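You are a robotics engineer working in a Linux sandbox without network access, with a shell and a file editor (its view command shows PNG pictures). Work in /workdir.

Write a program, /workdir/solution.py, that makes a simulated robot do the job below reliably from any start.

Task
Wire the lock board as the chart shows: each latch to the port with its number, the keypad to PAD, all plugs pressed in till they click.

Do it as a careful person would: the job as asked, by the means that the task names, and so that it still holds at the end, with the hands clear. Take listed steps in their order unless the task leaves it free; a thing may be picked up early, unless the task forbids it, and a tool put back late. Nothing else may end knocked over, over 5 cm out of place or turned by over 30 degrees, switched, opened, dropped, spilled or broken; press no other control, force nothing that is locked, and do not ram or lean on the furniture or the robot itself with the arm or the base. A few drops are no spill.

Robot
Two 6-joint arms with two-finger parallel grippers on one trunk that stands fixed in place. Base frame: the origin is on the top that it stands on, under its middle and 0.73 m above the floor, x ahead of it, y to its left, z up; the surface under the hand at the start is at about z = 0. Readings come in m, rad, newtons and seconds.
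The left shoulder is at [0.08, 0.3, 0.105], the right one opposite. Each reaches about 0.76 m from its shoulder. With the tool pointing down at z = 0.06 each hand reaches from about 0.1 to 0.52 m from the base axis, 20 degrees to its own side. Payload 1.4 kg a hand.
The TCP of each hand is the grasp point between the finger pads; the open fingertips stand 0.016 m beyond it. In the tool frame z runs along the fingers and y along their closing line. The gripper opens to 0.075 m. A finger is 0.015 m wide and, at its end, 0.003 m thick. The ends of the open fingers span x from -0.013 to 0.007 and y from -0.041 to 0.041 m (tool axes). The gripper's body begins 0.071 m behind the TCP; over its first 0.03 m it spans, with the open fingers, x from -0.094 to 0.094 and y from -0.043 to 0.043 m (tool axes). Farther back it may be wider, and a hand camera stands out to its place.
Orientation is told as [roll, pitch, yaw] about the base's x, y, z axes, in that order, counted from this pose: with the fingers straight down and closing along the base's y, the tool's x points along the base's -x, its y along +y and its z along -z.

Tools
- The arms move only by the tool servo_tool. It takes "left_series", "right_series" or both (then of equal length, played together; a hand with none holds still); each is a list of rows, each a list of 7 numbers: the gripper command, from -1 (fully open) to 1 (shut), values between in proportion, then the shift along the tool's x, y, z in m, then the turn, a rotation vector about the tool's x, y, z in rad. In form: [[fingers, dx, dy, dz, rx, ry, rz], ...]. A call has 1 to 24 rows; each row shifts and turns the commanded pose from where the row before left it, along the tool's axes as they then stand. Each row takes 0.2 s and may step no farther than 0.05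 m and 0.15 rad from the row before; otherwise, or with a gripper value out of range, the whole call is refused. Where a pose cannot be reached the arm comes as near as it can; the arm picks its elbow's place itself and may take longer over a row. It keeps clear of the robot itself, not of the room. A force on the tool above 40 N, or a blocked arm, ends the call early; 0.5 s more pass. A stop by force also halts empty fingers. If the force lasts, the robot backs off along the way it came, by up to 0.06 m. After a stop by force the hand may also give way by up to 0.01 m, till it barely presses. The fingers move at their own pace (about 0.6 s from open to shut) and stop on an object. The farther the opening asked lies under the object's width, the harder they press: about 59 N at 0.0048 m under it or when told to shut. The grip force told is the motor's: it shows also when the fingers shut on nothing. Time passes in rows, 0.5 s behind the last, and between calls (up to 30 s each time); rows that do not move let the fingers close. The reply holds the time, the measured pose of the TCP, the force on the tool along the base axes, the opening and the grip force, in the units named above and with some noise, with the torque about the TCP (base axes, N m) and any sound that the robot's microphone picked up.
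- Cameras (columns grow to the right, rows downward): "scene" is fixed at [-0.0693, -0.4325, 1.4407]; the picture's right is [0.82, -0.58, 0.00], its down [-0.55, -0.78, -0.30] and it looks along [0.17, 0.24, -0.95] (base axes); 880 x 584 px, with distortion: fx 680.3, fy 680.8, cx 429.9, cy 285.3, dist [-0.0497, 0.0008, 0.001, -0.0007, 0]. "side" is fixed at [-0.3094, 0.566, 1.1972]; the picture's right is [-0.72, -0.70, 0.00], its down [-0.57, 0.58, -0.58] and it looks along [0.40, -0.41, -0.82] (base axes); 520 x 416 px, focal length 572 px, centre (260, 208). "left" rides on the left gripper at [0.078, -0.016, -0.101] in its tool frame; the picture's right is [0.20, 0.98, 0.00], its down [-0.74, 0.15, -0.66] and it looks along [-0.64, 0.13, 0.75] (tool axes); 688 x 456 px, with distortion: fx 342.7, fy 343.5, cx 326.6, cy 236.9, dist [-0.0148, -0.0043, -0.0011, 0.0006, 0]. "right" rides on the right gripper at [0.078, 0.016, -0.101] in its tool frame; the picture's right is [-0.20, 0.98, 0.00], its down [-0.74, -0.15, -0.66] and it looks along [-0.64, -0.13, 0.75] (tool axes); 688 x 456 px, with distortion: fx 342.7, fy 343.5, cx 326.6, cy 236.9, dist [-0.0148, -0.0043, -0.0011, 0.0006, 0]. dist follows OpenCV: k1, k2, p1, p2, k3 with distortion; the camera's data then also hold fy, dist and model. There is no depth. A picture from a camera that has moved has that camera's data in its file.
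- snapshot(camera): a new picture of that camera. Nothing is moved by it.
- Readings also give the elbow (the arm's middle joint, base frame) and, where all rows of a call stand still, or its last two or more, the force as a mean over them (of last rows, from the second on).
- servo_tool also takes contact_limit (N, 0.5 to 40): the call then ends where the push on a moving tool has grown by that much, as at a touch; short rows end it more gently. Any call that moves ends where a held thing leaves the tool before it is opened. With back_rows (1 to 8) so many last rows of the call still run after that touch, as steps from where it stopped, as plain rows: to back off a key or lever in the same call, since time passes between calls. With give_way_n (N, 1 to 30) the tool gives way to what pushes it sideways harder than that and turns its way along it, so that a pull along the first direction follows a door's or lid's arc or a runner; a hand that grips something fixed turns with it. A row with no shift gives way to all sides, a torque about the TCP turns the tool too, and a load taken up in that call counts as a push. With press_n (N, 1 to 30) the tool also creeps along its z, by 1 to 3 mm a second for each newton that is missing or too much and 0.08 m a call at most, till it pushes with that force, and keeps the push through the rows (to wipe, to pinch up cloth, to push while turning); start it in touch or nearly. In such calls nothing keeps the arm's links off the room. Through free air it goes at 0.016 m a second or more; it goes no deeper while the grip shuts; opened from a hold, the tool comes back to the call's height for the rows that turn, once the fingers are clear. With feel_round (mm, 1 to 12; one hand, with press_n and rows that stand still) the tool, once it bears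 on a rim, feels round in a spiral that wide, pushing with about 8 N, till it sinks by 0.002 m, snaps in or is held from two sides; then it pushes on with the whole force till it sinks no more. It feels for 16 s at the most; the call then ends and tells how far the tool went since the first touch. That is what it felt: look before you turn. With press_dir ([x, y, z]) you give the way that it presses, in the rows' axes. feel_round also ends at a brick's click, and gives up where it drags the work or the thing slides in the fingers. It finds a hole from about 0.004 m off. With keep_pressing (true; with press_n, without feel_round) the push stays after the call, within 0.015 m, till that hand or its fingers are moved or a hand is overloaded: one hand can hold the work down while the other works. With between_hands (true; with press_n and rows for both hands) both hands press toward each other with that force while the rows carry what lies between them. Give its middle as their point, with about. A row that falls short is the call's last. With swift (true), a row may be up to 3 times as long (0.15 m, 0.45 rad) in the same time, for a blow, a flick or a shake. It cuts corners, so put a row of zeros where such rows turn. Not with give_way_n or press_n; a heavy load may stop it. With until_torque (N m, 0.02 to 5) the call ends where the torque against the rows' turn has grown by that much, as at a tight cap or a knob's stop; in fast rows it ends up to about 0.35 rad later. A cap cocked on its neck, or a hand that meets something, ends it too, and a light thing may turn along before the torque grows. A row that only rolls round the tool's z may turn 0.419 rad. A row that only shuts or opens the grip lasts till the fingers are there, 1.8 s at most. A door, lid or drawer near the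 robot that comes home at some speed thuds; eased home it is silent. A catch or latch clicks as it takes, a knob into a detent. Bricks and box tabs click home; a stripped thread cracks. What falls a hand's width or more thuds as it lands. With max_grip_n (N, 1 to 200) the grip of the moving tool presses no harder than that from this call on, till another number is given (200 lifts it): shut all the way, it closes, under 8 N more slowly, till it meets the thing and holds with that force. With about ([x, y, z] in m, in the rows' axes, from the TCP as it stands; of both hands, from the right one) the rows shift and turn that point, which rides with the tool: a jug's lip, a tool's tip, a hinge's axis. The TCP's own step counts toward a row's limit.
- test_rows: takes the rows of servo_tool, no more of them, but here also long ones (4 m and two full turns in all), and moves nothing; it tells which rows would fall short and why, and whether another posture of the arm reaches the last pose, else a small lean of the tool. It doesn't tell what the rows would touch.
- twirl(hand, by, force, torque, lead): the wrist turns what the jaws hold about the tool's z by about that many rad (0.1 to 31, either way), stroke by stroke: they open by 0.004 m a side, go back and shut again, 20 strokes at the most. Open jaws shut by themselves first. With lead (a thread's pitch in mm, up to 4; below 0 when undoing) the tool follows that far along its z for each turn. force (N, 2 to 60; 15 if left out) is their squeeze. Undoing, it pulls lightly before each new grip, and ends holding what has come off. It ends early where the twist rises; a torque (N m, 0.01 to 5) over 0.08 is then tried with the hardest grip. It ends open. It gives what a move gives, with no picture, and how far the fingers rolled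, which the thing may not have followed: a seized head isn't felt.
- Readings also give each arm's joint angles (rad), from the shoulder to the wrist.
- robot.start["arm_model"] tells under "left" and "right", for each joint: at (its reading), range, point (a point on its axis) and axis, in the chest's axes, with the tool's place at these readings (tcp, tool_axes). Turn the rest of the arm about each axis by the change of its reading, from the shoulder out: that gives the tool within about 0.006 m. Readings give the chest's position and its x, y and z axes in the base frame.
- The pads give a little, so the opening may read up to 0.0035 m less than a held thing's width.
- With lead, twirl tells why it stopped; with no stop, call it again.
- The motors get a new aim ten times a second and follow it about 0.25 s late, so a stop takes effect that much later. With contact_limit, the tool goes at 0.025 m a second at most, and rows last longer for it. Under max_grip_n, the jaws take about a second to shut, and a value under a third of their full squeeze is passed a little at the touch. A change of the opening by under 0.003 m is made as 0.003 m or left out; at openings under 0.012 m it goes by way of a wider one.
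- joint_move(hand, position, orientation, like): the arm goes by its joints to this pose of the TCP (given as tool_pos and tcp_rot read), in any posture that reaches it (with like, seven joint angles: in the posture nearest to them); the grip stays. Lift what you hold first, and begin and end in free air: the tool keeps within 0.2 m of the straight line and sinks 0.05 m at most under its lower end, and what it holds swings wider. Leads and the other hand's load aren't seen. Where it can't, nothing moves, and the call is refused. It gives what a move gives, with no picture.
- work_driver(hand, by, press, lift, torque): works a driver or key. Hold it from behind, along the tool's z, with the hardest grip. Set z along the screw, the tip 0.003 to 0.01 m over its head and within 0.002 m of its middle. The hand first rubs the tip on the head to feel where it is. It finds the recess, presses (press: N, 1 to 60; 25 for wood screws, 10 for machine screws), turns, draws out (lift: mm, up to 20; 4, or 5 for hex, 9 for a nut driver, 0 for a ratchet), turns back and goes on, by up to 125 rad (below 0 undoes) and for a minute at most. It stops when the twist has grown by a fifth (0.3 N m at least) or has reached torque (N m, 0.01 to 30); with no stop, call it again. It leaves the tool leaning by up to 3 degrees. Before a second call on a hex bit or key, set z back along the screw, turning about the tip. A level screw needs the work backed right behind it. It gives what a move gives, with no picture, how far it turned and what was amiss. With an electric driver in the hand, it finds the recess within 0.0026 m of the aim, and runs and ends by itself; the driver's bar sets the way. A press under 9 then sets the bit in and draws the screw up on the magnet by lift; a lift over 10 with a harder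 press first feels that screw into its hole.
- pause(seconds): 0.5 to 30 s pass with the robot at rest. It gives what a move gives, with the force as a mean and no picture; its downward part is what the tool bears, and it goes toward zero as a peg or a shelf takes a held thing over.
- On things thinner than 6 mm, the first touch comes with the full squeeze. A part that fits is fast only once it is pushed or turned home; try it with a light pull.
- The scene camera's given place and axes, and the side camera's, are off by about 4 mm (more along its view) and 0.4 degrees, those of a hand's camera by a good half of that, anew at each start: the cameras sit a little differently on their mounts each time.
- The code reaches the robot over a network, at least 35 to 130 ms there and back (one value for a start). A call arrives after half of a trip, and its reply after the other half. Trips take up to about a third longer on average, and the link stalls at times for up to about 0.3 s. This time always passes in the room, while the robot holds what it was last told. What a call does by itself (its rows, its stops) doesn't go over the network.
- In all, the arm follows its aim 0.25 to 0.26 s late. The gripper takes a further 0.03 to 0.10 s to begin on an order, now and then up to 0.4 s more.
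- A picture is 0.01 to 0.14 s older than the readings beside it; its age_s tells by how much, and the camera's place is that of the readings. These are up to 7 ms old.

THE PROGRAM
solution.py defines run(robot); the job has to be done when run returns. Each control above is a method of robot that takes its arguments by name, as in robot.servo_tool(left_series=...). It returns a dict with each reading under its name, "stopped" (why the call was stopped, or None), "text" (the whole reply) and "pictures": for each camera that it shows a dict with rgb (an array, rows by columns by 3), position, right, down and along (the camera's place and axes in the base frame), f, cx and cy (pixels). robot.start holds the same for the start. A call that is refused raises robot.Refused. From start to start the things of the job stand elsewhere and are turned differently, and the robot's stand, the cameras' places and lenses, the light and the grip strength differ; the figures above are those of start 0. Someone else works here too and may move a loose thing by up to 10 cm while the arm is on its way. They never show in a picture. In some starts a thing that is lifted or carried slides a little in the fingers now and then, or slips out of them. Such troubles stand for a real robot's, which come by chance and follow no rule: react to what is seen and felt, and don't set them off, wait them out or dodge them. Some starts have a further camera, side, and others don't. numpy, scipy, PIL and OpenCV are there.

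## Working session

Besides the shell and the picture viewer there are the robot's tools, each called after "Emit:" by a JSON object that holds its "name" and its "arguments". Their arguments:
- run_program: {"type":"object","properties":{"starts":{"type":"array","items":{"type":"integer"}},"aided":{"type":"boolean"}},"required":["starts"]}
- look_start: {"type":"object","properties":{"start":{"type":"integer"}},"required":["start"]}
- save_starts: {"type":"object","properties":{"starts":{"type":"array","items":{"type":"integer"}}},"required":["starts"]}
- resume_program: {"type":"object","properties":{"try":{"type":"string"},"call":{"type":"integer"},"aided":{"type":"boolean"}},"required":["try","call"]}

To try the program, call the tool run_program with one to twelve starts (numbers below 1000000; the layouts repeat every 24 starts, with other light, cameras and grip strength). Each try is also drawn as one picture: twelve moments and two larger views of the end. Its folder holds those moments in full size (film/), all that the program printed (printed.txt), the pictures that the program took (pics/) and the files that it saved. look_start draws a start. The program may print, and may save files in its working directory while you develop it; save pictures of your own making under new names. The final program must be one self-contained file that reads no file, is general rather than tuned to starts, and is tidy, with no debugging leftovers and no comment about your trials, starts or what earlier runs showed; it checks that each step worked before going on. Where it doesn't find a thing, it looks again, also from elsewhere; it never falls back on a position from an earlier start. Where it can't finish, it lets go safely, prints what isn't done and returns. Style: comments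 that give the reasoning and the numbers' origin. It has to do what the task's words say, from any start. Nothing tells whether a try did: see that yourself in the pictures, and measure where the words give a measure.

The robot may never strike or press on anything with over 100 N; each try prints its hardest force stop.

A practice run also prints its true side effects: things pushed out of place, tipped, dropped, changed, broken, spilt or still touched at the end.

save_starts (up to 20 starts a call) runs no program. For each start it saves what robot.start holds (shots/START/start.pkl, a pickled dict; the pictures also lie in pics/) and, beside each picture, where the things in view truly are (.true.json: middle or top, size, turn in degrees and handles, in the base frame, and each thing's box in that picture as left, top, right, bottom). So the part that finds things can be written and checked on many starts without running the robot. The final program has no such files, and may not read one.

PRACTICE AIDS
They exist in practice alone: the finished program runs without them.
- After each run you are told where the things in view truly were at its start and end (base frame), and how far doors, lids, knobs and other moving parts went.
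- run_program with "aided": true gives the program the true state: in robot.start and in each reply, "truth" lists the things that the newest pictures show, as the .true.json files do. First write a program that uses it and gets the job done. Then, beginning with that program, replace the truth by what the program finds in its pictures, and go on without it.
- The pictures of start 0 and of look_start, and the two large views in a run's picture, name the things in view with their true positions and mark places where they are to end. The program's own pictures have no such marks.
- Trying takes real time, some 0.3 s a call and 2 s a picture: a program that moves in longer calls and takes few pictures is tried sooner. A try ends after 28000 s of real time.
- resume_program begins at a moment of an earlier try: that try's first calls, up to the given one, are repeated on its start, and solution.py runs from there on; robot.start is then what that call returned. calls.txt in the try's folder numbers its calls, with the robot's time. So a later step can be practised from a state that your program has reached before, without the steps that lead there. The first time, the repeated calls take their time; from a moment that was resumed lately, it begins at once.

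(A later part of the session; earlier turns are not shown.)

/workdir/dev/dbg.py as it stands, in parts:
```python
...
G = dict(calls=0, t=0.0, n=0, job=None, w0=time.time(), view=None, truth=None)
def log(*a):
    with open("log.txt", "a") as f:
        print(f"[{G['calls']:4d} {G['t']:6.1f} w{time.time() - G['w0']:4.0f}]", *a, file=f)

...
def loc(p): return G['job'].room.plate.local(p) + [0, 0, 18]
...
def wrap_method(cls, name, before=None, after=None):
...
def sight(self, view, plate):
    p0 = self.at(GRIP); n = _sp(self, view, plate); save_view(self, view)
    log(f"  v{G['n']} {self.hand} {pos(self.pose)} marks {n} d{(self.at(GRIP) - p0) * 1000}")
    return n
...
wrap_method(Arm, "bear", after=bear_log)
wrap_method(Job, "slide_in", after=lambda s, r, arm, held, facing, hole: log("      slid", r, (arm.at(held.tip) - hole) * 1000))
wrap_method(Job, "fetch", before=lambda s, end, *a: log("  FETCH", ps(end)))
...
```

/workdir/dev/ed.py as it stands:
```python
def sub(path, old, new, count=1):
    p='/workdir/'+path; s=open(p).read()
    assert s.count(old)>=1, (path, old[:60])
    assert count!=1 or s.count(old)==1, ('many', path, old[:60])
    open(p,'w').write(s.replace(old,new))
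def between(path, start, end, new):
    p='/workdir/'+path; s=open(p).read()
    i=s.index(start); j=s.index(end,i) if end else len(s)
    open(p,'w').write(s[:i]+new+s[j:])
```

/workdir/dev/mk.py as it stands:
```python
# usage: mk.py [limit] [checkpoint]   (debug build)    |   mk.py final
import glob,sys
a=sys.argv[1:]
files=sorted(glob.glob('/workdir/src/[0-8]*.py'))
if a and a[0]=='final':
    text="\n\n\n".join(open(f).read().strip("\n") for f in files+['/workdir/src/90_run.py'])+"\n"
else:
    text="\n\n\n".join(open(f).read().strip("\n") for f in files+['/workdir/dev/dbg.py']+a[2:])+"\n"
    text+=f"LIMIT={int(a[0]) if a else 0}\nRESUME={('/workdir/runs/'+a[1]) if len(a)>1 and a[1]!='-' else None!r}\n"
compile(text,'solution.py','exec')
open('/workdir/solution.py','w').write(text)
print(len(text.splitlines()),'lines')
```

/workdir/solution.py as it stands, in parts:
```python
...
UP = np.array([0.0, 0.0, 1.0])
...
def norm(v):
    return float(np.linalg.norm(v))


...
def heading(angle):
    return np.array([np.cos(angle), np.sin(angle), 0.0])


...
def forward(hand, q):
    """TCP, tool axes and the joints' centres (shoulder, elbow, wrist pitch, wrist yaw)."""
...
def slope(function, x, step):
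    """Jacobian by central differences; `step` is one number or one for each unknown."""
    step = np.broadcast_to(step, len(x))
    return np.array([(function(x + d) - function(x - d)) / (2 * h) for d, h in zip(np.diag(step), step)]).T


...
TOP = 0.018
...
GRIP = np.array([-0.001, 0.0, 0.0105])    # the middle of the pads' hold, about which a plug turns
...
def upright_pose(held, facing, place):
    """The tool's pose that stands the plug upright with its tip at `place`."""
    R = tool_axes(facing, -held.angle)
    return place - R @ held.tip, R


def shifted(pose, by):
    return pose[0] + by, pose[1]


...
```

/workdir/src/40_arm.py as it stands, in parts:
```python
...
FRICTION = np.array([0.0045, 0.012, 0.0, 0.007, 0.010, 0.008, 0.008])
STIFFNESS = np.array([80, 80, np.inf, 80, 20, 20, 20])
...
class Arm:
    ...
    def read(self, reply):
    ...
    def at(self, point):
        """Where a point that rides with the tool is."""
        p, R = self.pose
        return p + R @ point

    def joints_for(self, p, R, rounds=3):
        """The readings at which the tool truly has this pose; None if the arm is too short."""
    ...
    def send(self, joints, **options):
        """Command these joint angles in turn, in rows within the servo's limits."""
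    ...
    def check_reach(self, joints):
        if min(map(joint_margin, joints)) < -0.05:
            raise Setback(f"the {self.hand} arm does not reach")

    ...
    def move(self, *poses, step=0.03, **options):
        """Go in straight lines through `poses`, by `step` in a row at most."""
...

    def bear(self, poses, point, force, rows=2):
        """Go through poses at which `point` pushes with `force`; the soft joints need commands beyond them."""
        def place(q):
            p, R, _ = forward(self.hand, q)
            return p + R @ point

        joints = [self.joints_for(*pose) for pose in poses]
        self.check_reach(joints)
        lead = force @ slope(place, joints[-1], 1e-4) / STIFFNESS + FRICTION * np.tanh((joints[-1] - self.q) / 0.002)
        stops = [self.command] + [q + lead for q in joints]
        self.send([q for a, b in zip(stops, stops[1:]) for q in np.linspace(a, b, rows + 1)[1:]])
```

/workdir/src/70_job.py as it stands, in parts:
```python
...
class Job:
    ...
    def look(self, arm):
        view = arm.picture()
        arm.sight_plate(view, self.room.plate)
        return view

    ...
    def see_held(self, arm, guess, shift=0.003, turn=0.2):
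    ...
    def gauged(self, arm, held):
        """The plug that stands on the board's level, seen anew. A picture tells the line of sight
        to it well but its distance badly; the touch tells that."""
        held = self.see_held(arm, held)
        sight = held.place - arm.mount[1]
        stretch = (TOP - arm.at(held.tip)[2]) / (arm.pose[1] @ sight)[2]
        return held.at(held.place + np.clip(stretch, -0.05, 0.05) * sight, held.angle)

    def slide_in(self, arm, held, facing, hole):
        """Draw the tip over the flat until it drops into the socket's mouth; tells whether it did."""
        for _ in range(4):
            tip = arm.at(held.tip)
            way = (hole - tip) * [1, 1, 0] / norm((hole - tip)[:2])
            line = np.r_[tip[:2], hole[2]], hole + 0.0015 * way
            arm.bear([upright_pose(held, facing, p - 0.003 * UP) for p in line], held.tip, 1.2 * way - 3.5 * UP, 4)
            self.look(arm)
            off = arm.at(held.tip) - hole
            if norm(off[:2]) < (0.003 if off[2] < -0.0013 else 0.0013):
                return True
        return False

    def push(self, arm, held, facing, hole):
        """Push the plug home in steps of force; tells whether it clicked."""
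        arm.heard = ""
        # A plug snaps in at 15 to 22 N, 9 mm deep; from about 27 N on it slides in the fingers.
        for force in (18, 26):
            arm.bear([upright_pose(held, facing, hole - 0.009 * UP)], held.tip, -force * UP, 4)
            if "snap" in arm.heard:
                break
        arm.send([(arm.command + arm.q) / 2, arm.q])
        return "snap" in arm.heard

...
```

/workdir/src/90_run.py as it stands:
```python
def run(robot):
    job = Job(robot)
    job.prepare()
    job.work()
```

```bash
cd /workdir; cat src/50_room.py src/60_plan.py
```

```text
# ---------------------------------------------------------------------------
# What the hand has to keep clear of
# ---------------------------------------------------------------------------

def finger_balls():
    """One finger as balls (x, y, z, radius), with its pad in the plane y = 0."""
    balls = []
    for z in np.array([12.7, 6, -1, -8, -16, -27, -40, -55]) / 1000:
        x0, x1, y0, y1 = (np.interp(-z, -FINGER[:, 0], FINGER[:, k]) for k in range(1, 5))
        r = (y1 - y0) / 2
        balls += [[x, y0 + r, z, r] for x in np.linspace(x0 + r, x1 - r, int((x1 - x0) / 0.011) + 2)]
    return np.array(balls)


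FINGER_BALLS = finger_balls()
# The gripper's body, its motor and the camera, in tool axes, from the robot's data and pictures.
BODY_BALLS = np.array([[x, y, -0.086, 0.016] for x in (-0.08, -0.055, -0.03, -0.003) for y in (-0.029, 0, 0.029)]
                      + [[-0.044, 0, -0.13, 0.04], [0.085, 0.012, -0.108, 0.026], [0.085, -0.012, -0.108, 0.026]])
CHART_LEAN, CHART_FOOT, CHART_WIDTH = np.radians(30), 128.0, 410.0
# Boxes on the plate and beside it, with the level of their tops (mm over the bench). The keypad
# counts as 5 mm higher, for its keys; the last one is the neighbour's station.
BOXES = np.array([(0, 0, 2000, 2000, 0), (*PLATE_BOX, 3), (*BOARD_BOX, 18), (*KEYPAD_BOX, 23)]
                 + [(*box, 18) for box in LATCH_BOX.values()]
                 + [(x, 207 * np.sign(y), 9, 5, 18) for x, y in LATCH.values()] + [(0, 1470, 2000, 1000, 110)], float)


def arm_balls(arm, q, opening):
    """Hand and links as balls in the base frame. The farther from the fingertips, the less well
    their place is known, so they grow by 6 % of that distance."""
    finger = FINGER_BALLS + [0, opening / 2, 0, 0]
    hand = np.vstack([finger, finger * [1, -1, 1, 1], BODY_BALLS])
    hand[:, 3] += 0.06 * np.maximum(0.0127 - hand[:, 2], 0)
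    p, R = arm.true_pose(q)
    hand[:, :3] = hand[:, :3] @ R.T + p
    shoulder, elbow, pitch, yaw = forward(arm.hand, q)[2]
    links = np.vstack([np.linspace(shoulder, elbow, 5)[2:], np.linspace(elbow, pitch, 5)[1:], yaw])
    return np.vstack([hand, np.c_[links, np.full(len(links), 0.055)]])


def thinned(hand, joints):
    """Of closely spaced waypoints, those that make one servo row each."""
    poses = [forward(hand, q)[:2] for q in joints]
    kept, (last_p, last_R) = [], poses[0]
    for q, pose, (p, R) in zip(joints[1:], poses[1:], poses[2:]):
        if norm(p - last_p) > 0.043 or norm(rot_vector(last_R.T @ R)) > 0.14:
            kept.append(q)
            last_p, last_R = pose
    return kept + [joints[-1]]


def plug_balls(plug):
    return np.array([[*(plug.place + z * plug.nose), r]
                     for z, r in ((0.016, 0.003), (0.006, 0.008), (-0.006, 0.008), (-0.019, 0.004))])


def find_chart(view, plate):
    """The chart's span along the plate's y (mm), from its two green columns; else all it could take."""
    z, y = np.mgrid[30:200:5.0, -450:451:5.0]
    rgb = view.sample(view.balanced(), plate.point(CHART_FOOT + 15 + z * np.tan(CHART_LEAN), y, z - 1000 * TOP))
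    green = np.mean((rgb[..., 1] - rgb[..., 0]) / (rgb[..., 1] + 10) > 0.25, 0)
    middles = np.arange(-150, 151, 5)
    score = [min(green[np.abs(y[0] - middle - side) < 45].mean() for side in (-135, 135)) for middle in middles]
    middle, doubt = (middles[np.argmax(score)], 20) if max(score) > 0.25 else (0, 110)
    return middle - CHART_WIDTH / 2 - doubt, middle + CHART_WIDTH / 2 + doubt


class Room:
    def __init__(self, plate, arms):
        self.plate, self.arms = plate, arms
        self.chart = -315.0, 315.0
        self.seated = {}                        # the plugs that have clicked, by socket
        self.loose = []                         # the other plugs, as last seen

    def on_bench(self, place):
        """Whether a place belongs to this work: within the arms' reach, off chart and neighbour."""
        x, y, _ = self.plate.local(place)
        return (min(norm(place - arm_base(hand)) for hand in SIDE) < 0.66 and place[0] > 0 and y < 470
                and not (x > CHART_FOOT + 25 and self.chart[0] + 20 < y < self.chart[1] - 20))

    def obstacles(self, arm, target=None):
        """Balls for the camera pole, the arms' columns, the other arm and all plugs but `target`."""
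        other = self.arms["left" if arm.hand == "right" else "right"]
        balls = [[[0, 0, z, 0.03 if z > 0.05 else 0.06] for z in np.arange(0.02, 0.5, 0.04)],
                 [[*arm_base(hand)[:2], z, 0.055] for hand in SIDE for z in (0.02, 0.07)],
                 arm_balls(other, other.q, other.opening)[2 * len(FINGER_BALLS) - 10:] + [0, 0, 0, 0.02]]
        for plug in [*self.seated.values(), *self.loose]:
            if target is None or norm(plug.place - target.place) > 0.013:
                balls.append(plug_balls(plug))
        return np.vstack(balls)

    def gap(self, arm, q, opening, obstacles):
        """The least distance between the arm at these joint angles and the room."""
        balls = arm_balls(arm, q, opening)
        x, y, z = self.plate.local(balls[:, :3]).T[:, :, None] + np.array([0, 0, 1000 * TOP])[:, None, None]
        beyond = np.array([np.abs(x - BOXES[:, 0]) - BOXES[:, 2], np.abs(y - BOXES[:, 1]) - BOXES[:, 3], z - BOXES[:, 4]])
        boxes = np.linalg.norm(np.maximum(beyond, 0), axis=0) + np.minimum(beyond.max(0), 0)
        before = (CHART_FOOT - x) * np.cos(CHART_LEAN) + z * np.sin(CHART_LEAN)
        chart = np.max([before, self.chart[0] - y, y - self.chart[1]], 0)
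        others = cdist(balls[:, :3], obstacles[:, :3]) - obstacles[:, 3]
        return (np.hstack([boxes / 1000, chart / 1000, others]).min(1) - balls[:, 3]).min()

    def strain(self, arm, poses, opening, obstacles):
        """A cost that grows as joints near their ends or the hand nears the room; inf if it can't be."""
        joints = [arm.joints_for(*pose, rounds=1) for pose in poses]
        margin = min(map(joint_margin, joints))
        if margin < 0.03:
            return np.inf
        gap = min(self.gap(arm, q, opening, obstacles) for q in joints)
        return np.inf if gap < -0.001 else 0.15 / margin + np.exp(-gap / 0.004)

    def route(self, arm, goal, height):
        """Joint waypoints to `goal` and the least gap along them.

        They lie on a line in joint space, but the shoulder leans back as far as it takes to
        pass at `height` and clear of things.
        """
        obstacles = self.obstacles(arm)
        ends = [arm.true_pose(q)[0] for q in (arm.q, goal)]
        length = norm(ends[1] - ends[0]) + 0.04 * np.abs(goal - arm.q)[4:].max()
        n = int(max(length / 0.012, norm(goal - arm.q) / 0.05)) + 1
        joints, least = [], np.inf
        for share in np.arange(1, n) / n:
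            line = arm.q + (goal - arm.q) * share
            level = min(height, ends[0][2] + 1.5 * length * share, ends[1][2] + 1.5 * length * (1 - share))
            for lean in np.arange(0, 0.8, 0.025):
                q = line - [0, lean, 0, 0, 0, 0, 0]
                if arm.true_pose(q)[0][2] >= level and self.gap(arm, q, arm.opening, obstacles) > 0.008:
                    break
            else:
                q, least = line, min(least, self.gap(arm, line, arm.opening, obstacles))
            joints.append(q)
        return thinned(arm.hand, [arm.q, *joints, goal]), least

    def rest(self, arm):
        """Joint angles with the arm drawn in, high, and turned 80 degrees away from the plate."""
        x, y, _ = self.plate.origin - arm_base(arm.hand)
        away = np.arctan2(y, x) + SIDE[arm.hand] * np.radians(80)
        return inverse(arm.hand, arm_base(arm.hand) + 0.24 * heading(away) + 0.11 * UP,
                       tool_axes(away + np.pi, np.radians(-35)))

    def viewpoint(self, arm, points, earlier=()):
        """Cost, pose and line of sight for a look at the points, unlike the `earlier` lines of sight."""
        # The line of sight through the middle of the picture's upper half, clear of the fingers.
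        sight = np.array([-0.39, 0.08 * SIDE[arm.hand], 0.917])
        target = (np.min(points, 0) + np.max(points, 0)) / 2
        obstacles, best = self.obstacles(arm), (np.inf, None, None)
        for facing, tilt, far in itertools.product(range(0, 360, 30), range(-30, 46, 15), (0.25, 0.3, 0.35)):
            R = tool_axes(np.radians(facing), np.radians(tilt))
            ray = R @ sight
            camera = target - far * ray
            p = camera - R @ arm.mount[1]
            q = inverse(arm.hand, p, R)
            if joint_margin(q) > 0:
                # Best from near by and from above, but with the fingers over the arching cords.
                hidden = 1 - arm.open_view.seen_from((R @ arm.mount[0], camera)).shows(points).mean()
                cost = (8 * far + 4 * (1 + ray[2]) + 6 * hidden + 30 * max(0.16 - p[2], 0) + 0.6 * norm(q - arm.q)
                        + sum(4 * np.exp(-norm(ray - other) / 0.3) for other in earlier))
                if cost < best[0]:
                    cost += self.strain(arm, [(p, R)], FULL_OPENING, obstacles)
                    best = min(best, (cost, (p, R), ray), key=first)
        return best

    def open_ground(self, but):
        """Places on bench, plate and board, and how far each is from edges and from plugs `but` one."""
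        x, y = (a.reshape(-1, 1) for a in np.mgrid[-260:90:20, -330:331:20])
        beyond = np.array([np.abs(x - BOXES[2:, 0]) - BOXES[2:, 2], np.abs(y - BOXES[2:, 1]) - BOXES[2:, 3]])
        edges = np.linalg.norm(np.maximum(beyond, 0), axis=0) + np.minimum(beyond.max(0), 0)
        on_board = edges[:, 0] < 0
        edges[:, 0] = np.abs(edges[:, 0])
        places = self.plate.point(x[:, 0], y[:, 0], np.where(on_board, 0, -15))
        plugs = [plug.place[:2] for plug in [*self.seated.values(), *self.loose] if plug is not but]
        return places, np.minimum(edges.min(1) / 1000, cdist(places[:, :2], plugs).min(1) - 0.005)
# ---------------------------------------------------------------------------
# Choosing how to take a plug, turn it in the fingers and push it home
# ---------------------------------------------------------------------------
# A plug lies level but goes in upright, and the hand can't lean by the 90 degrees between. So
# it is held lightly and its nose is pushed against the side of a box, which turns it upright.

SOCKETS = {"keypad": KEYPAD, "PAD": PAD, **{f"latch {n}": LATCH[n] for n in LATCH},
           **{f"port {n}": PORT[n] for n in PORT}}
GRIP = np.array([-0.001, 0.0, 0.0105])    # the middle of the pads' hold, about which a plug turns
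PICK_OPENINGS = 0.032, 0.023              # 9 mm to spare on each side of a plug, or 4 where it is tight
RELEASE_OPENING = 0.028
ANGLES = np.radians([15, 25, 5, 35, -5])  # angles to turn a plug to; the camera sees the nose best from 15 on


def wall_spots():
    """Places on the sides of board and latches (mm) with room before them, and the way into each."""
    spots = [(-104, y, 0) for y in (-40, 0, 40)] + [(x, 70 * s, -90 * s) for x in (-80, -25, 25) for s in (1, -1)]
    for n, (x, y) in LATCH.items():
        s = np.sign(y)
        spots += [(x + dx, 202 * s, -90 * s) for dx in (-17.5, 17.5) if (n, dx) != (6, -17.5)]
        spots += [(x + dx, 132 * s, 90 * s) for dx in (-14, 14)]
    return spots + [(-124, 150, 0), (-124, 185, 0), (88, 180, 180), (88, -180, 180)]


def held_at(kind, across, angle, shallow=0.0):
    """As a plug is best taken: by its middle, or 4 mm behind that if it has far to turn and slide."""
    ahead = np.interp(abs(angle - ANGLES[0]), np.radians([20, 45]), [-0.001, 0.004])
    return Held(kind, across, GRIP + [ahead * np.sin(angle), 0, min(ahead, 0) * np.cos(angle) + shallow], angle)


def turned(held, angle):
    """A plug after a turn between the pads; the push that turns it also slides it by 10 mm a radian."""
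    by = angle - held.angle
    return held.at(GRIP + rot_y(by) @ (held.place - GRIP) + 0.01 * by * rot_y(angle)[:, 0], angle)


def upright_pose(held, facing, place):
    """The tool's pose that stands the plug upright with its tip at `place`."""
    R = tool_axes(facing, -held.angle)
    return place - R @ held.tip, R


def shifted(pose, by):
    return pose[0] + by, pose[1]


def backed(pose, by):
    return pose[0] - by * pose[1][:, 2], pose[1]


class Grasp:
    def __init__(self, pose, held, opening):
        self.pose, self.held, self.opening = pose, held, opening


class Turn:
    """Turning a held plug to `angle` by pushing its nose toward the heading `way` against a wall."""

    def __init__(self, held, angle, spot, way):
        self.held, self.angle, self.spot, self.way = held, angle, spot, heading(way)
        self.sense = 1 if held.angle > angle else -1
        self.facing = way if self.sense > 0 else way + np.pi
        # The nose ends 5 degrees short of upright, and starts at most 52 from it, or it would
        # rather slide back between the pads than turn.
        last = self.sense * np.radians(5) - angle
        self.tilts = self.sense * min(self.sense * last, np.radians(52) - self.sense * held.angle), last

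    def pose(self, held, gap=0.0):
        """The tool's pose that sets the plug, as it is then held, with its nose `gap` before the wall."""
        tilt = np.interp((held.angle - self.held.angle) / (self.angle - self.held.angle), [0, 1], self.tilts)
        R, shape = tool_axes(self.facing, tilt), SHAPE[held.kind]
        # The tip stays a little under the middle of the 15 mm wall; at the end only the nose may
        # lie under the wall's top.
        depth = np.interp(abs(held.angle + tilt), np.radians([15, 30]), [shape.tip - shape.half[2] - 0.002, 0.009])
        ahead = ((placed(shape.nose, held.pose) - held.tip) @ R.T @ self.way).max()
        return self.spot - depth * UP - (ahead + gap) * self.way - R @ held.tip, R


class Planner:
    """The cheapest ways in which one arm can bring a plug from near `source` into a socket."""

    def __init__(self, room, arm, kind, socket, source):
        self.room, self.arm, self.kind, self.source = room, arm, kind, source
        self.hole = room.plate.point(*SOCKETS[socket])
        self.obstacles = room.obstacles(arm)
        self.known = {}

    def insertion(self, held):
        """Cost and facing."""
        if not np.radians(-15) < held.angle < np.radians(45):
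            return np.inf, None
        # A red plug is round. A blue one's wider side has to lie along the plate's x.
        facings = range(0, 360, 15) if self.kind == "red" else (90, 270) if held.across else (0, 180)
        best = np.inf, None
        for facing in self.room.plate.yaw + np.radians(facings):
            pose = upright_pose(held, facing, self.hole - 0.009 * UP)
            # The cord leaves the hand on the side away from the camera, best toward where it came from.
            trail = (self.source - self.hole) @ heading(facing) / norm(self.source - self.hole)
            cost = ((held.angle - ANGLES[0]) / np.radians(20)) ** 2 + 0.3 * (1 + trail)
            if cost < best[0]:
                cost += self.room.strain(self.arm, [pose, shifted(pose, 0.04 * UP)], RELEASE_OPENING, self.obstacles)
                best = min(best, (cost, facing), key=first)
        return best

    def turn(self, held, angle, bound):
        """Cost and Turn, if there is one under the bound."""
        plate, best = self.room.plate, (bound, None)
        for (x, y, way), skew in itertools.product(wall_spots(), (0, -20, 20)):
            spot = plate.point(x, y)
            detour = norm(spot - self.source) + norm(self.hole - spot) - norm(self.hole - self.source)
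            cost = 1.5 + abs(angle - held.angle) / 0.6 + 8 * detour + abs(skew) / 25
            if cost < best[0]:
                turn = Turn(held, angle, spot, plate.yaw + np.radians(way + skew))
                start = turn.pose(held, 0.006)
                poses = [start, turn.pose(turned(held, angle)), shifted(start, 0.035 * UP)]
                cost += self.room.strain(self.arm, poses, 0.015, self.obstacles)
                best = min(best, (cost, turn), key=first)
        return best if best[1] else (np.inf, None)

    def way(self, held):
        """Cost, the Turn that is needed or None, and the facing in which to push the plug in."""
        cost, facing = self.insertion(held)
        best = cost, None, facing
        for angle in ANGLES[np.abs(ANGLES - held.angle) > np.radians(15)]:
            if (angle, held.across) not in self.known:
                self.known[angle, held.across] = self.insertion(held_at(self.kind, held.across, angle))
            cost, facing = self.known[angle, held.across]
            if cost + 1.5 < best[0]:
                more, turn = self.turn(held, angle, best[0] - cost)
                best = min(best, (cost + more, turn, facing), key=first)
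        return best

    def grasp(self, plug, bound=np.inf, near=None):
        """Cost and Grasp, with what follows it counted in; best with the tool's axes like `near`."""
        options = []
        for quarter, angle, roll, skew in itertools.product(range(4), range(-95, 116, 10), (0, -14, 14), (0, -14, 14)):
            # The pads square up a plug that they meet a little rolled or askew.
            R = plug.axes @ rot_z(np.radians(90 * quarter + roll)) @ rot_y(-np.radians(angle)) @ rot_z(np.radians(skew))
            if R[2, 2] < -0.6:
                cost = abs(roll) / 8 + abs(skew) / 14 + (max(abs(angle) - 65, 0) / 25) ** 2 + (1 + R[2, 2])
                if near is not None:
                    cost += 3 * (3 - np.trace(near.T @ R)) + 2 * np.sqrt(max(3 - np.trace(near.T @ R), 0))
                options += [(cost + 1.5 * shallow + 1.2 * tight, R, angle, quarter % 2 == 0, shallow, tight)
                            for shallow in (0, 1) for tight in (0, 1)]
        obstacles, best = self.room.obstacles(self.arm, plug), (bound, None)
        # A plug that seems sunk in the bench shows that the arm is higher than it is thought to be.
        sunk = max(0.0, -lowest(plug.kind, plug.pose)) * UP
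        for cost, R, angle, across, shallow, tight in sorted(options, key=first):
            if cost >= best[0]:
                break
            held = held_at(plug.kind, across or plug.kind == "red", np.radians(angle), 0.003 * shallow)
            pose, key = (plug.place - R @ held.place, R), ("way", angle, held.across)
            if cost + self.known.get(key, 0) < best[0]:
                cost += self.room.strain(self.arm, [shifted(pose, sunk), backed(pose, 0.055)], PICK_OPENINGS[tight], obstacles)
                if cost < best[0]:
                        self.known[key] = self.way(held)[0]
                    best = min(best, (cost + self.known[key], Grasp(pose, held, PICK_OPENINGS[tight])), key=first)
        return best if best[1] else (np.inf, None)


def plan_fetch(room, arm, cord, landing):
    """Cost and poses to pinch a cord near its free end, lift that end and set it down at `landing`."""
    obstacles, best = room.obstacles(arm), (np.inf, None)
    for k, turn, tilt in itertools.product(range(4, 22, 2), (0, 180, 25, -25, 155, 205), (0, -20, 20)):
        along = cord[1 - k] - cord[-1 - k]
        R = tool_axes(np.arctan2(along[1], along[0]) + np.radians(turn), np.radians(tilt))
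        # The plug hangs under the pinch by the cord between them and its own 45 mm, a little
        # aside, as the cord is stiff.
        hang = k * CORD_STEP + 0.045
        over = landing - 2 * along * [1, 1, 0] + hang * UP
        if norm(over - cord[0]) < (len(cord) - k) * CORD_STEP - 0.04:
            lifted = np.r_[cord[-k][:2], TOP + hang]
            poses = [(p - R @ (0.005 * UP), R) for p in (cord[-k] + 0.05 * UP, cord[-k], lifted, over + 0.02 * UP, over - 0.025 * UP)]
            cost = 0.15 * k + abs(tilt) / 30 + abs(np.sin(np.radians(turn)))
            if cost < best[0] and norm(lifted - cord[0]) < (len(cord) - k) * CORD_STEP - 0.02:
                best = min(best, (cost + room.strain(arm, poses, RELEASE_OPENING, obstacles), poses), key=first)
    return best
```

```bash
cd /workdir/dev; cat ed.py; cat > e.py <<'EOF'
from ed import *
between('40_arm.py', '    def bear(self, poses', None, '''    def spring(self, q, point, force):
        """How far beyond `q` the soft joints have to be commanded for `point` to push with `force`."""
        def place(q):
            p, R, _ = forward(self.hand, q)
            return p + R @ point

        return force @ slope(place, q, 1e-4) / STIFFNESS

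    def bear(self, poses, point, force, rows=2):
        """Go through poses at which `point` pushes with `force`."""
        joints = [self.joints_for(*pose) for pose in poses]
        self.check_reach(joints)
        lead = self.spring(joints[-1], point, force) + FRICTION * np.tanh((joints[-1] - self.q) / 0.002)
        self.ramp([q + lead for q in joints], [rows] * len(joints))

    def ramp(self, stops, rows):
        self.send([q for a, b, n in zip([self.command, *stops], stops, rows) for q in np.linspace(a, b, n + 1)[1:]])

    def land(self, q, descent, point):
        """Lift `point` and stand it down with 3.5 N about where the joint angles `q` put it.

        `descent` is the joints' way for the last 14 mm down. Every joint comes from the same side
        each time, from beyond its play of 0.01 rad, so the point misses by the same each time.
        """
        way = np.where(descent < 0, -1, 1) * (FRICTION > 0)
        lead, run_up = way * FRICTION, way * np.maximum(np.abs(descent), 0.015)
        over = q - 0.3 * descent + lead
        self.ramp([self.q - 0.7 * descent - lead, q - run_up - lead, over, over, q + 0.2 * descent + lead,
                   q + 0.2 * descent + lead + self.spring(q, point, -3.5 * UP)], [2, 2, 3, 1, 2, 1])
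''')
between('70_job.py', '    def slide_in(', '    def push(', '''    def enter(self, arm, held, facing, hole, aside):
        """Stand the plug beside the socket, then on it, each time corrected by the last miss.

        Gives the plug as held once its tip has sunk into the socket's mouth, else None.
        """
        pose = upright_pose(held, facing, hole + aside)
        landing, above = arm.joints_for(*pose), arm.joints_for(*shifted(pose, 0.014 * UP))
        arm.check_reach([landing, above])
        descent = landing - above
        arm.land(landing, descent, held.tip)
        held, aim = self.gauged(arm, held), hole
        for attempt in range(7):
            goal = arm.joints_for(*upright_pose(held, facing, np.r_[aim[:2], arm.at(held.tip)[2]]))
            arm.check_reach([goal])
            landing = landing + goal - arm.q
            arm.land(landing, descent, held.tip)
            self.look(arm)
            tip = arm.at(held.tip)
            if tip[2] < TOP - 0.0013 and norm((tip - hole)[:2]) < 0.004:
                return held
            if norm((tip - aim)[:2]) < 0.001:
                # On the mark and still not in: try round it.
                aim = hole + 0.0018 * heading(2.4 * attempt)
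        return None

''')
sub('70_job.py', '''            held = self.see_held(arm, held)
            arm.move(upright_pose(held, facing, hole + side * aside + 0.005 * UP), step=0.012)
            arm.bear([upright_pose(held, facing, hole + side * aside - 0.003 * UP)], held.tip, -3.5 * UP, 3)
            held = self.gauged(arm, held)
            if self.slide_in(arm, held, facing, hole) and self.push(arm, held, facing, hole):
                return
''', '''            held = self.see_held(arm, held)
            entered = self.enter(arm, held, facing, hole, side * aside)
            if entered and self.push(arm, entered, facing, hole):
                return
''')
EOF
python3 e.py; python3 - <<'EOF'
import re
s=open('/workdir/dev/dbg.py').read()
s=s.replace('''wrap_method(Job, "slide_in", after=lambda s, r, arm, held, facing, hole: log("      slid", r, (arm.at(held.tip) - hole) * 1000))''',
'''wrap_method(Arm, "land", before=lambda s, q, d, point: G.update(tip=point), after=lambda s, r, q, d, point: log("      land", loc(s.at(point)), "F", np.array(s.reply[s.hand + "_ft_force"])))
wrap_method(Job, "enter", after=lambda s, r, *a: G.update(tip=None))''')
s=s.replace('''d{(self.at(GRIP) - p0) * 1000}")''','''d{(self.at(GRIP) - p0) * 1000}", f"TIP {loc(self.at(G['tip']))}" if G.get('tip') is not None else "")''')
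open('/workdir/dev/dbg.py','w').write(s)
EOF
tail -40 ../src/40_arm.py; grep -l feel_round ../runs/*/solution.py | head
```

```text
def sub(path, old, new, count=1):
    p='/workdir/'+path; s=open(p).read()
    assert s.count(old)>=1, (path, old[:60])
    assert count!=1 or s.count(old)==1, ('many', path, old[:60])
    open(p,'w').write(s.replace(old,new))
def between(path, start, end, new):
    p='/workdir/'+path; s=open(p).read()
    i=s.index(start); j=s.index(end,i) if end else len(s)
    open(p,'w').write(s[:i]+new+s[j:])
        """Follow joint waypoints, each joint led by its friction so that it arrives."""
        self.check_reach(joints)
        commands, last, lead = [], self.q, np.clip(self.command - self.q, -2.5 * FRICTION, 2.5 * FRICTION)
        for q in joints:
            way, moving = np.sign(q - last), np.abs(q - last) > 0.0012
            # A joint that already pulls the right way keeps the lead that it has shown to need.
            lead = np.where(moving, way * np.where(way * lead > 0.7 * FRICTION, way * lead, FRICTION), lead)
            last = np.where(moving, q, last)
            commands.append(q + lead)
        self.send(commands, **options)

    def move(self, *poses, step=0.03, **options):
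        """Go in straight lines through `poses`, by `step` in a row at most."""
        joints, (last_p, last_R) = [], self.pose
        for p, R in poses:
            turn = rot_vector(R @ last_R.T)
            n = int(max(norm(p - last_p) / step, norm(turn) / 0.125)) + 1
            joints += [self.joints_for(last_p + (p - last_p) * k / n, rot(turn * k / n) @ last_R)
                       for k in range(1, n + 1)]
            last_p, last_R = p, R
        self.through(joints, **options)

    def settle(self, pose, point, tolerance, tries):
        """Nudge the joints until the tool's `point` is within the tolerance of its aim."""
        for _ in range(tries):
            if norm((pose[0] + pose[1] @ point - self.at(point)) * [1, 1, 0.6]) < tolerance:
                break
            self.move(pose)

    def bear(self, poses, point, force, rows=2):
        """Go through poses at which `point` pushes with `force`; the soft joints need commands beyond them."""
        def place(q):
            p, R, _ = forward(self.hand, q)
            return p + R @ point

        joints = [self.joints_for(*pose) for pose in poses]
        self.check_reach(joints)
        lead = force @ slope(place, joints[-1], 1e-4) / STIFFNESS + FRICTION * np.tanh((joints[-1] - self.q) / 0.002)
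        stops = [self.command] + [q + lead for q in joints]
        self.send([q for a, b in zip(stops, stops[1:]) for q in np.linspace(a, b, rows + 1)[1:]])
../runs/017_start20/solution.pyTraceback (most recent call last):
  File "/workdir/dev/e.py", line 2, in <module>
    between('40_arm.py', '    def bear(self, poses', None, '''    def spring(self, q, point, force):
    ~~~~~~~^^^^^^^^^^^^^^^^^^^^^^^^^^^^^^^^^^^^^^^^^^^^^^^^^^^^^^^^^^^^^^^^^^^^^^^^^^^^^^^^^^^^^^^^^
            """How far beyond `q` the soft joints have to be commanded for `point` to push with `force`."""
            ^^^^^^^^^^^^^^^^^^^^^^^^^^^^^^^^^^^^^^^^^^^^^^^^^^^^^^^^^^^^^^^^^^^^^^^^^^^^^^^^^^^^^^^^^^^^^^^
    ...<26 lines>...
                       q + 0.2 * descent + lead + self.spring(q, point, -3.5 * UP)], [2, 2, 3, 1, 2, 1])
                       ^^^^^^^^^^^^^^^^^^^^^^^^^^^^^^^^^^^^^^^^^^^^^^^^^^^^^^^^^^^^^^^^^^^^^^^^^^^^^^^^^
    ''')
    ^^^^
  File "/workdir/dev/ed.py", line 7, in between
    p='/workdir/'+path; s=open(p).read()
                          ~~~~^^^
FileNotFoundError: [Errno 2] No such file or directory: '/workdir/40_arm.py'
```

```bash
cd /workdir/dev; sed -i "s#'40_arm.py'#'src/40_arm.py'#; s#'70_job.py'#'src/70_job.py'#" e.py; python3 e.py; grep -n -B3 -A6 feel_round ../runs/017_start20/solution.py | head -40; tail -12 ../runs/017_start20/printed.txt | cut -c1-400; cd ..; python3 dev/mk.py 6
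```

```text
873-        arm.wait(6, press_n=7, press_dir=d); rep("press 7")
874-    for dx, dy in ((3, 0), (-2, -3)):
875-        d = over(dx, dy, 0)
876:        arm.wait(2, press_n=10, press_dir=d, feel_round=4); rep("feel 10", True)
877-    for da in (-9, 9, 5):
878-        d = over(0, 0, da)
879:        arm.wait(2, press_n=22, press_dir=d, feel_round=4); rep("feel 22", True)
880-        if "heard" in arm.reply: break
881-    arm.jump(arm.q); rep("rest")
882-    for k in range(8):
883-        p, R = arm.command
884-        arm.send([(p + [0, 0, 0.003], R)] * 3); rep("pull")
--- 0 0 5 0
over           t=168.5 tip [-0.   0.2  3.5] F [ 1.  -0.4  0. ] [] []
feel 22        t=186.3 tip [ 1.4  2.6 -5.7] F [-4.5 -0.9  7.6] [([0.39, 0.107, 0.035], 6)] ['the left tool went since the first touch: [-0.001, 0.0008, -0.0027]']
rest           t=187.2 tip [ 0.3  1.4 -4.7] F [-1.6  1.4 -0.9] [] []
pull           t=188.4 tip [ 0.5  1.7 -4.5] F [-1.9  0.  -0.6] [] []
pull           t=189.6 tip [ 0.3  2.1 -4.5] F [-2.9  0.9 -3.5] [] []
pull           t=190.8 tip [ 0.1  2.4 -2.3] F [-3.5  2.1 -5. ] [] []
pull           t=192.0 tip [1.2 1.7 2.4] F [-1.5  0.5 -2.2] [] []
pull           t=193.2 tip [0.6 2.3 4.2] F [ 0.   0.1 -1.4] [] []
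pull           t=194.4 tip [0.2 2.3 6.3] F [-1.1  1.3 -2. ] [] []
pull           t=195.7 tip [0.7 2.1 9.1] F [-1.   0.6 -1.9] [] []
pull           t=196.9 tip [ 0.6  2.2 11.3] F [-1.4 -0.3 -2. ] [] []
2024 lines
```

Emit:
{"name": "run_program", "arguments": {"starts": [20,7]}}

```text
start 20: the program ran to its end; ended at 396 s after 309 calls; force stops 0; side effects: lock red lead5 is still touched; picture: runs/026_start20/film.png
truly, at the start (base frame, m): red lead middle [0.153, 0.327, 0.003]; red plug middle [0.149, 0.23, 0.007], turned 12.0 degrees; red plug middle [0.196, 0.24, 0.007], turned 12.0 degrees; red lead middle [0.23, -0.425, 0.003]; red plug middle [0.253, -0.331, 0.007], turned -180.0 degrees; red plug middle [0.206, -0.331, 0.007], turned 180.0 degrees; red lead middle [0.275, 0.352, 0.003]; red plug middle [0.289, 0.256, 0.007], turned 22.0 degrees; red plug middle [0.333, 0.275, 0.007], turned 22.0 degrees; red lead middle [0.296, -0.415, 0.003]; red plug middle [0.336, -0.327, 0.007], turned 170.0 degrees; red plug middle [0.288, -0.319, 0.007], turned 170.0 degrees; red lead middle [0.478, 0.37, 0.003]; red plug middle [0.432, 0.284, 0.007], turned -14.0 degrees; red plug middle [0.479, 0.273, 0.007], turned -14.0 degrees; red lead middle [0.505, -0.447, 0.004]
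truly, at the end (base frame, m): red lead middle [0.153, 0.327, 0.003]; red plug middle [0.149, 0.23, 0.007], turned 12.0 degrees; red plug middle [0.196, 0.24, 0.007], turned 12.0 degrees; red lead middle [0.23, -0.425, 0.003]; red plug middle [0.253, -0.331, 0.007], turned -180.0 degrees; red plug middle [0.206, -0.331, 0.007], turned 180.0 degrees; red lead middle [0.275, 0.352, 0.003]; red plug middle [0.289, 0.256, 0.007], turned 22.0 degrees; red plug middle [0.333, 0.275, 0.007], turned 22.0 degrees; red lead middle [0.296, -0.415, 0.003]; red plug middle [0.336, -0.327, 0.007], turned 170.0 degrees; red plug middle [0.288, -0.319, 0.007], turned 170.0 degrees; red lead middle [0.478, 0.37, 0.003]; red plug middle [0.432, 0.284, 0.007], turned -14.0 degrees; red plug middle [0.479, 0.273, 0.007], turned -14.0 degrees; red lead middle [0.424, -0.088, 0.045]
Trying again: the plug can't be pushed in as it is held
Trying again: the plug can't be pushed in as it is held
seated 4 t 396.2 wall 775

start 7: the program ran to its end; ended at 319 s after 217 calls; force stops 0; side effects: none; picture: runs/026_start7/film.png
truly, at the start (base frame, m): red lead middle [0.184, 0.565, 0.003]; red plug middle [0.11, 0.502, 0.007], turned -35.0 degrees; red plug middle [0.15, 0.474, 0.007], turned -35.0 degrees; red lead middle [0.202, -0.155, 0.003]; red plug middle [0.22, -0.06, 0.007], turned -177.0 degrees; red plug middle [0.172, -0.063, 0.007], turned -177.0 degrees; red lead middle [0.303, 0.667, 0.003]; red plug middle [0.299, 0.57, 0.007], turned 11.0 degrees; red plug middle [0.346, 0.58, 0.007], turned 11.0 degrees; red lead middle [0.336, -0.15, 0.003]; red plug middle [0.336, -0.053, 0.007], turned -166.0 degrees; red plug middle [0.289, -0.065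, 0.007], turned -166.0 degrees; red lead middle [0.392, 0.668, 0.003]; red plug middle [0.398, 0.572, 0.007], turned 18.0 degrees; red plug middle [0.444, 0.586, 0.007], turned 18.0 degrees; red lead middle [0.404, -0.143, 0.003]
truly, at the end (base frame, m): red lead middle [0.184, 0.565, 0.003]; red plug middle [0.11, 0.502, 0.007], turned -35.0 degrees; red plug middle [0.15, 0.474, 0.007], turned -35.0 degrees; red lead middle [0.202, -0.155, 0.003]; red plug middle [0.22, -0.06, 0.007], turned -177.0 degrees; red plug middle [0.172, -0.063, 0.007], turned -177.0 degrees; red lead middle [0.303, 0.667, 0.003]; red plug middle [0.299, 0.57, 0.007], turned 11.0 degrees; red plug middle [0.346, 0.58, 0.007], turned 11.0 degrees; red lead middle [0.456, 0.197, 0.081]; red plug middle [0.408, 0.283, 0.031], turned 135.0 degrees; red plug middle [0.47, 0.105, 0.031], turned -165.0 degrees; red lead middle [0.392, 0.668, 0.003]; red plug middle [0.398, 0.572, 0.007], turned 18.0 degrees; red plug middle [0.444, 0.586, 0.007], turned 18.0 degrees; red lead middle [0.369, 0.139, 0.031]
Trying again: the fingers hold no plug by its body
seated 5 t 318.5 wall 561
```

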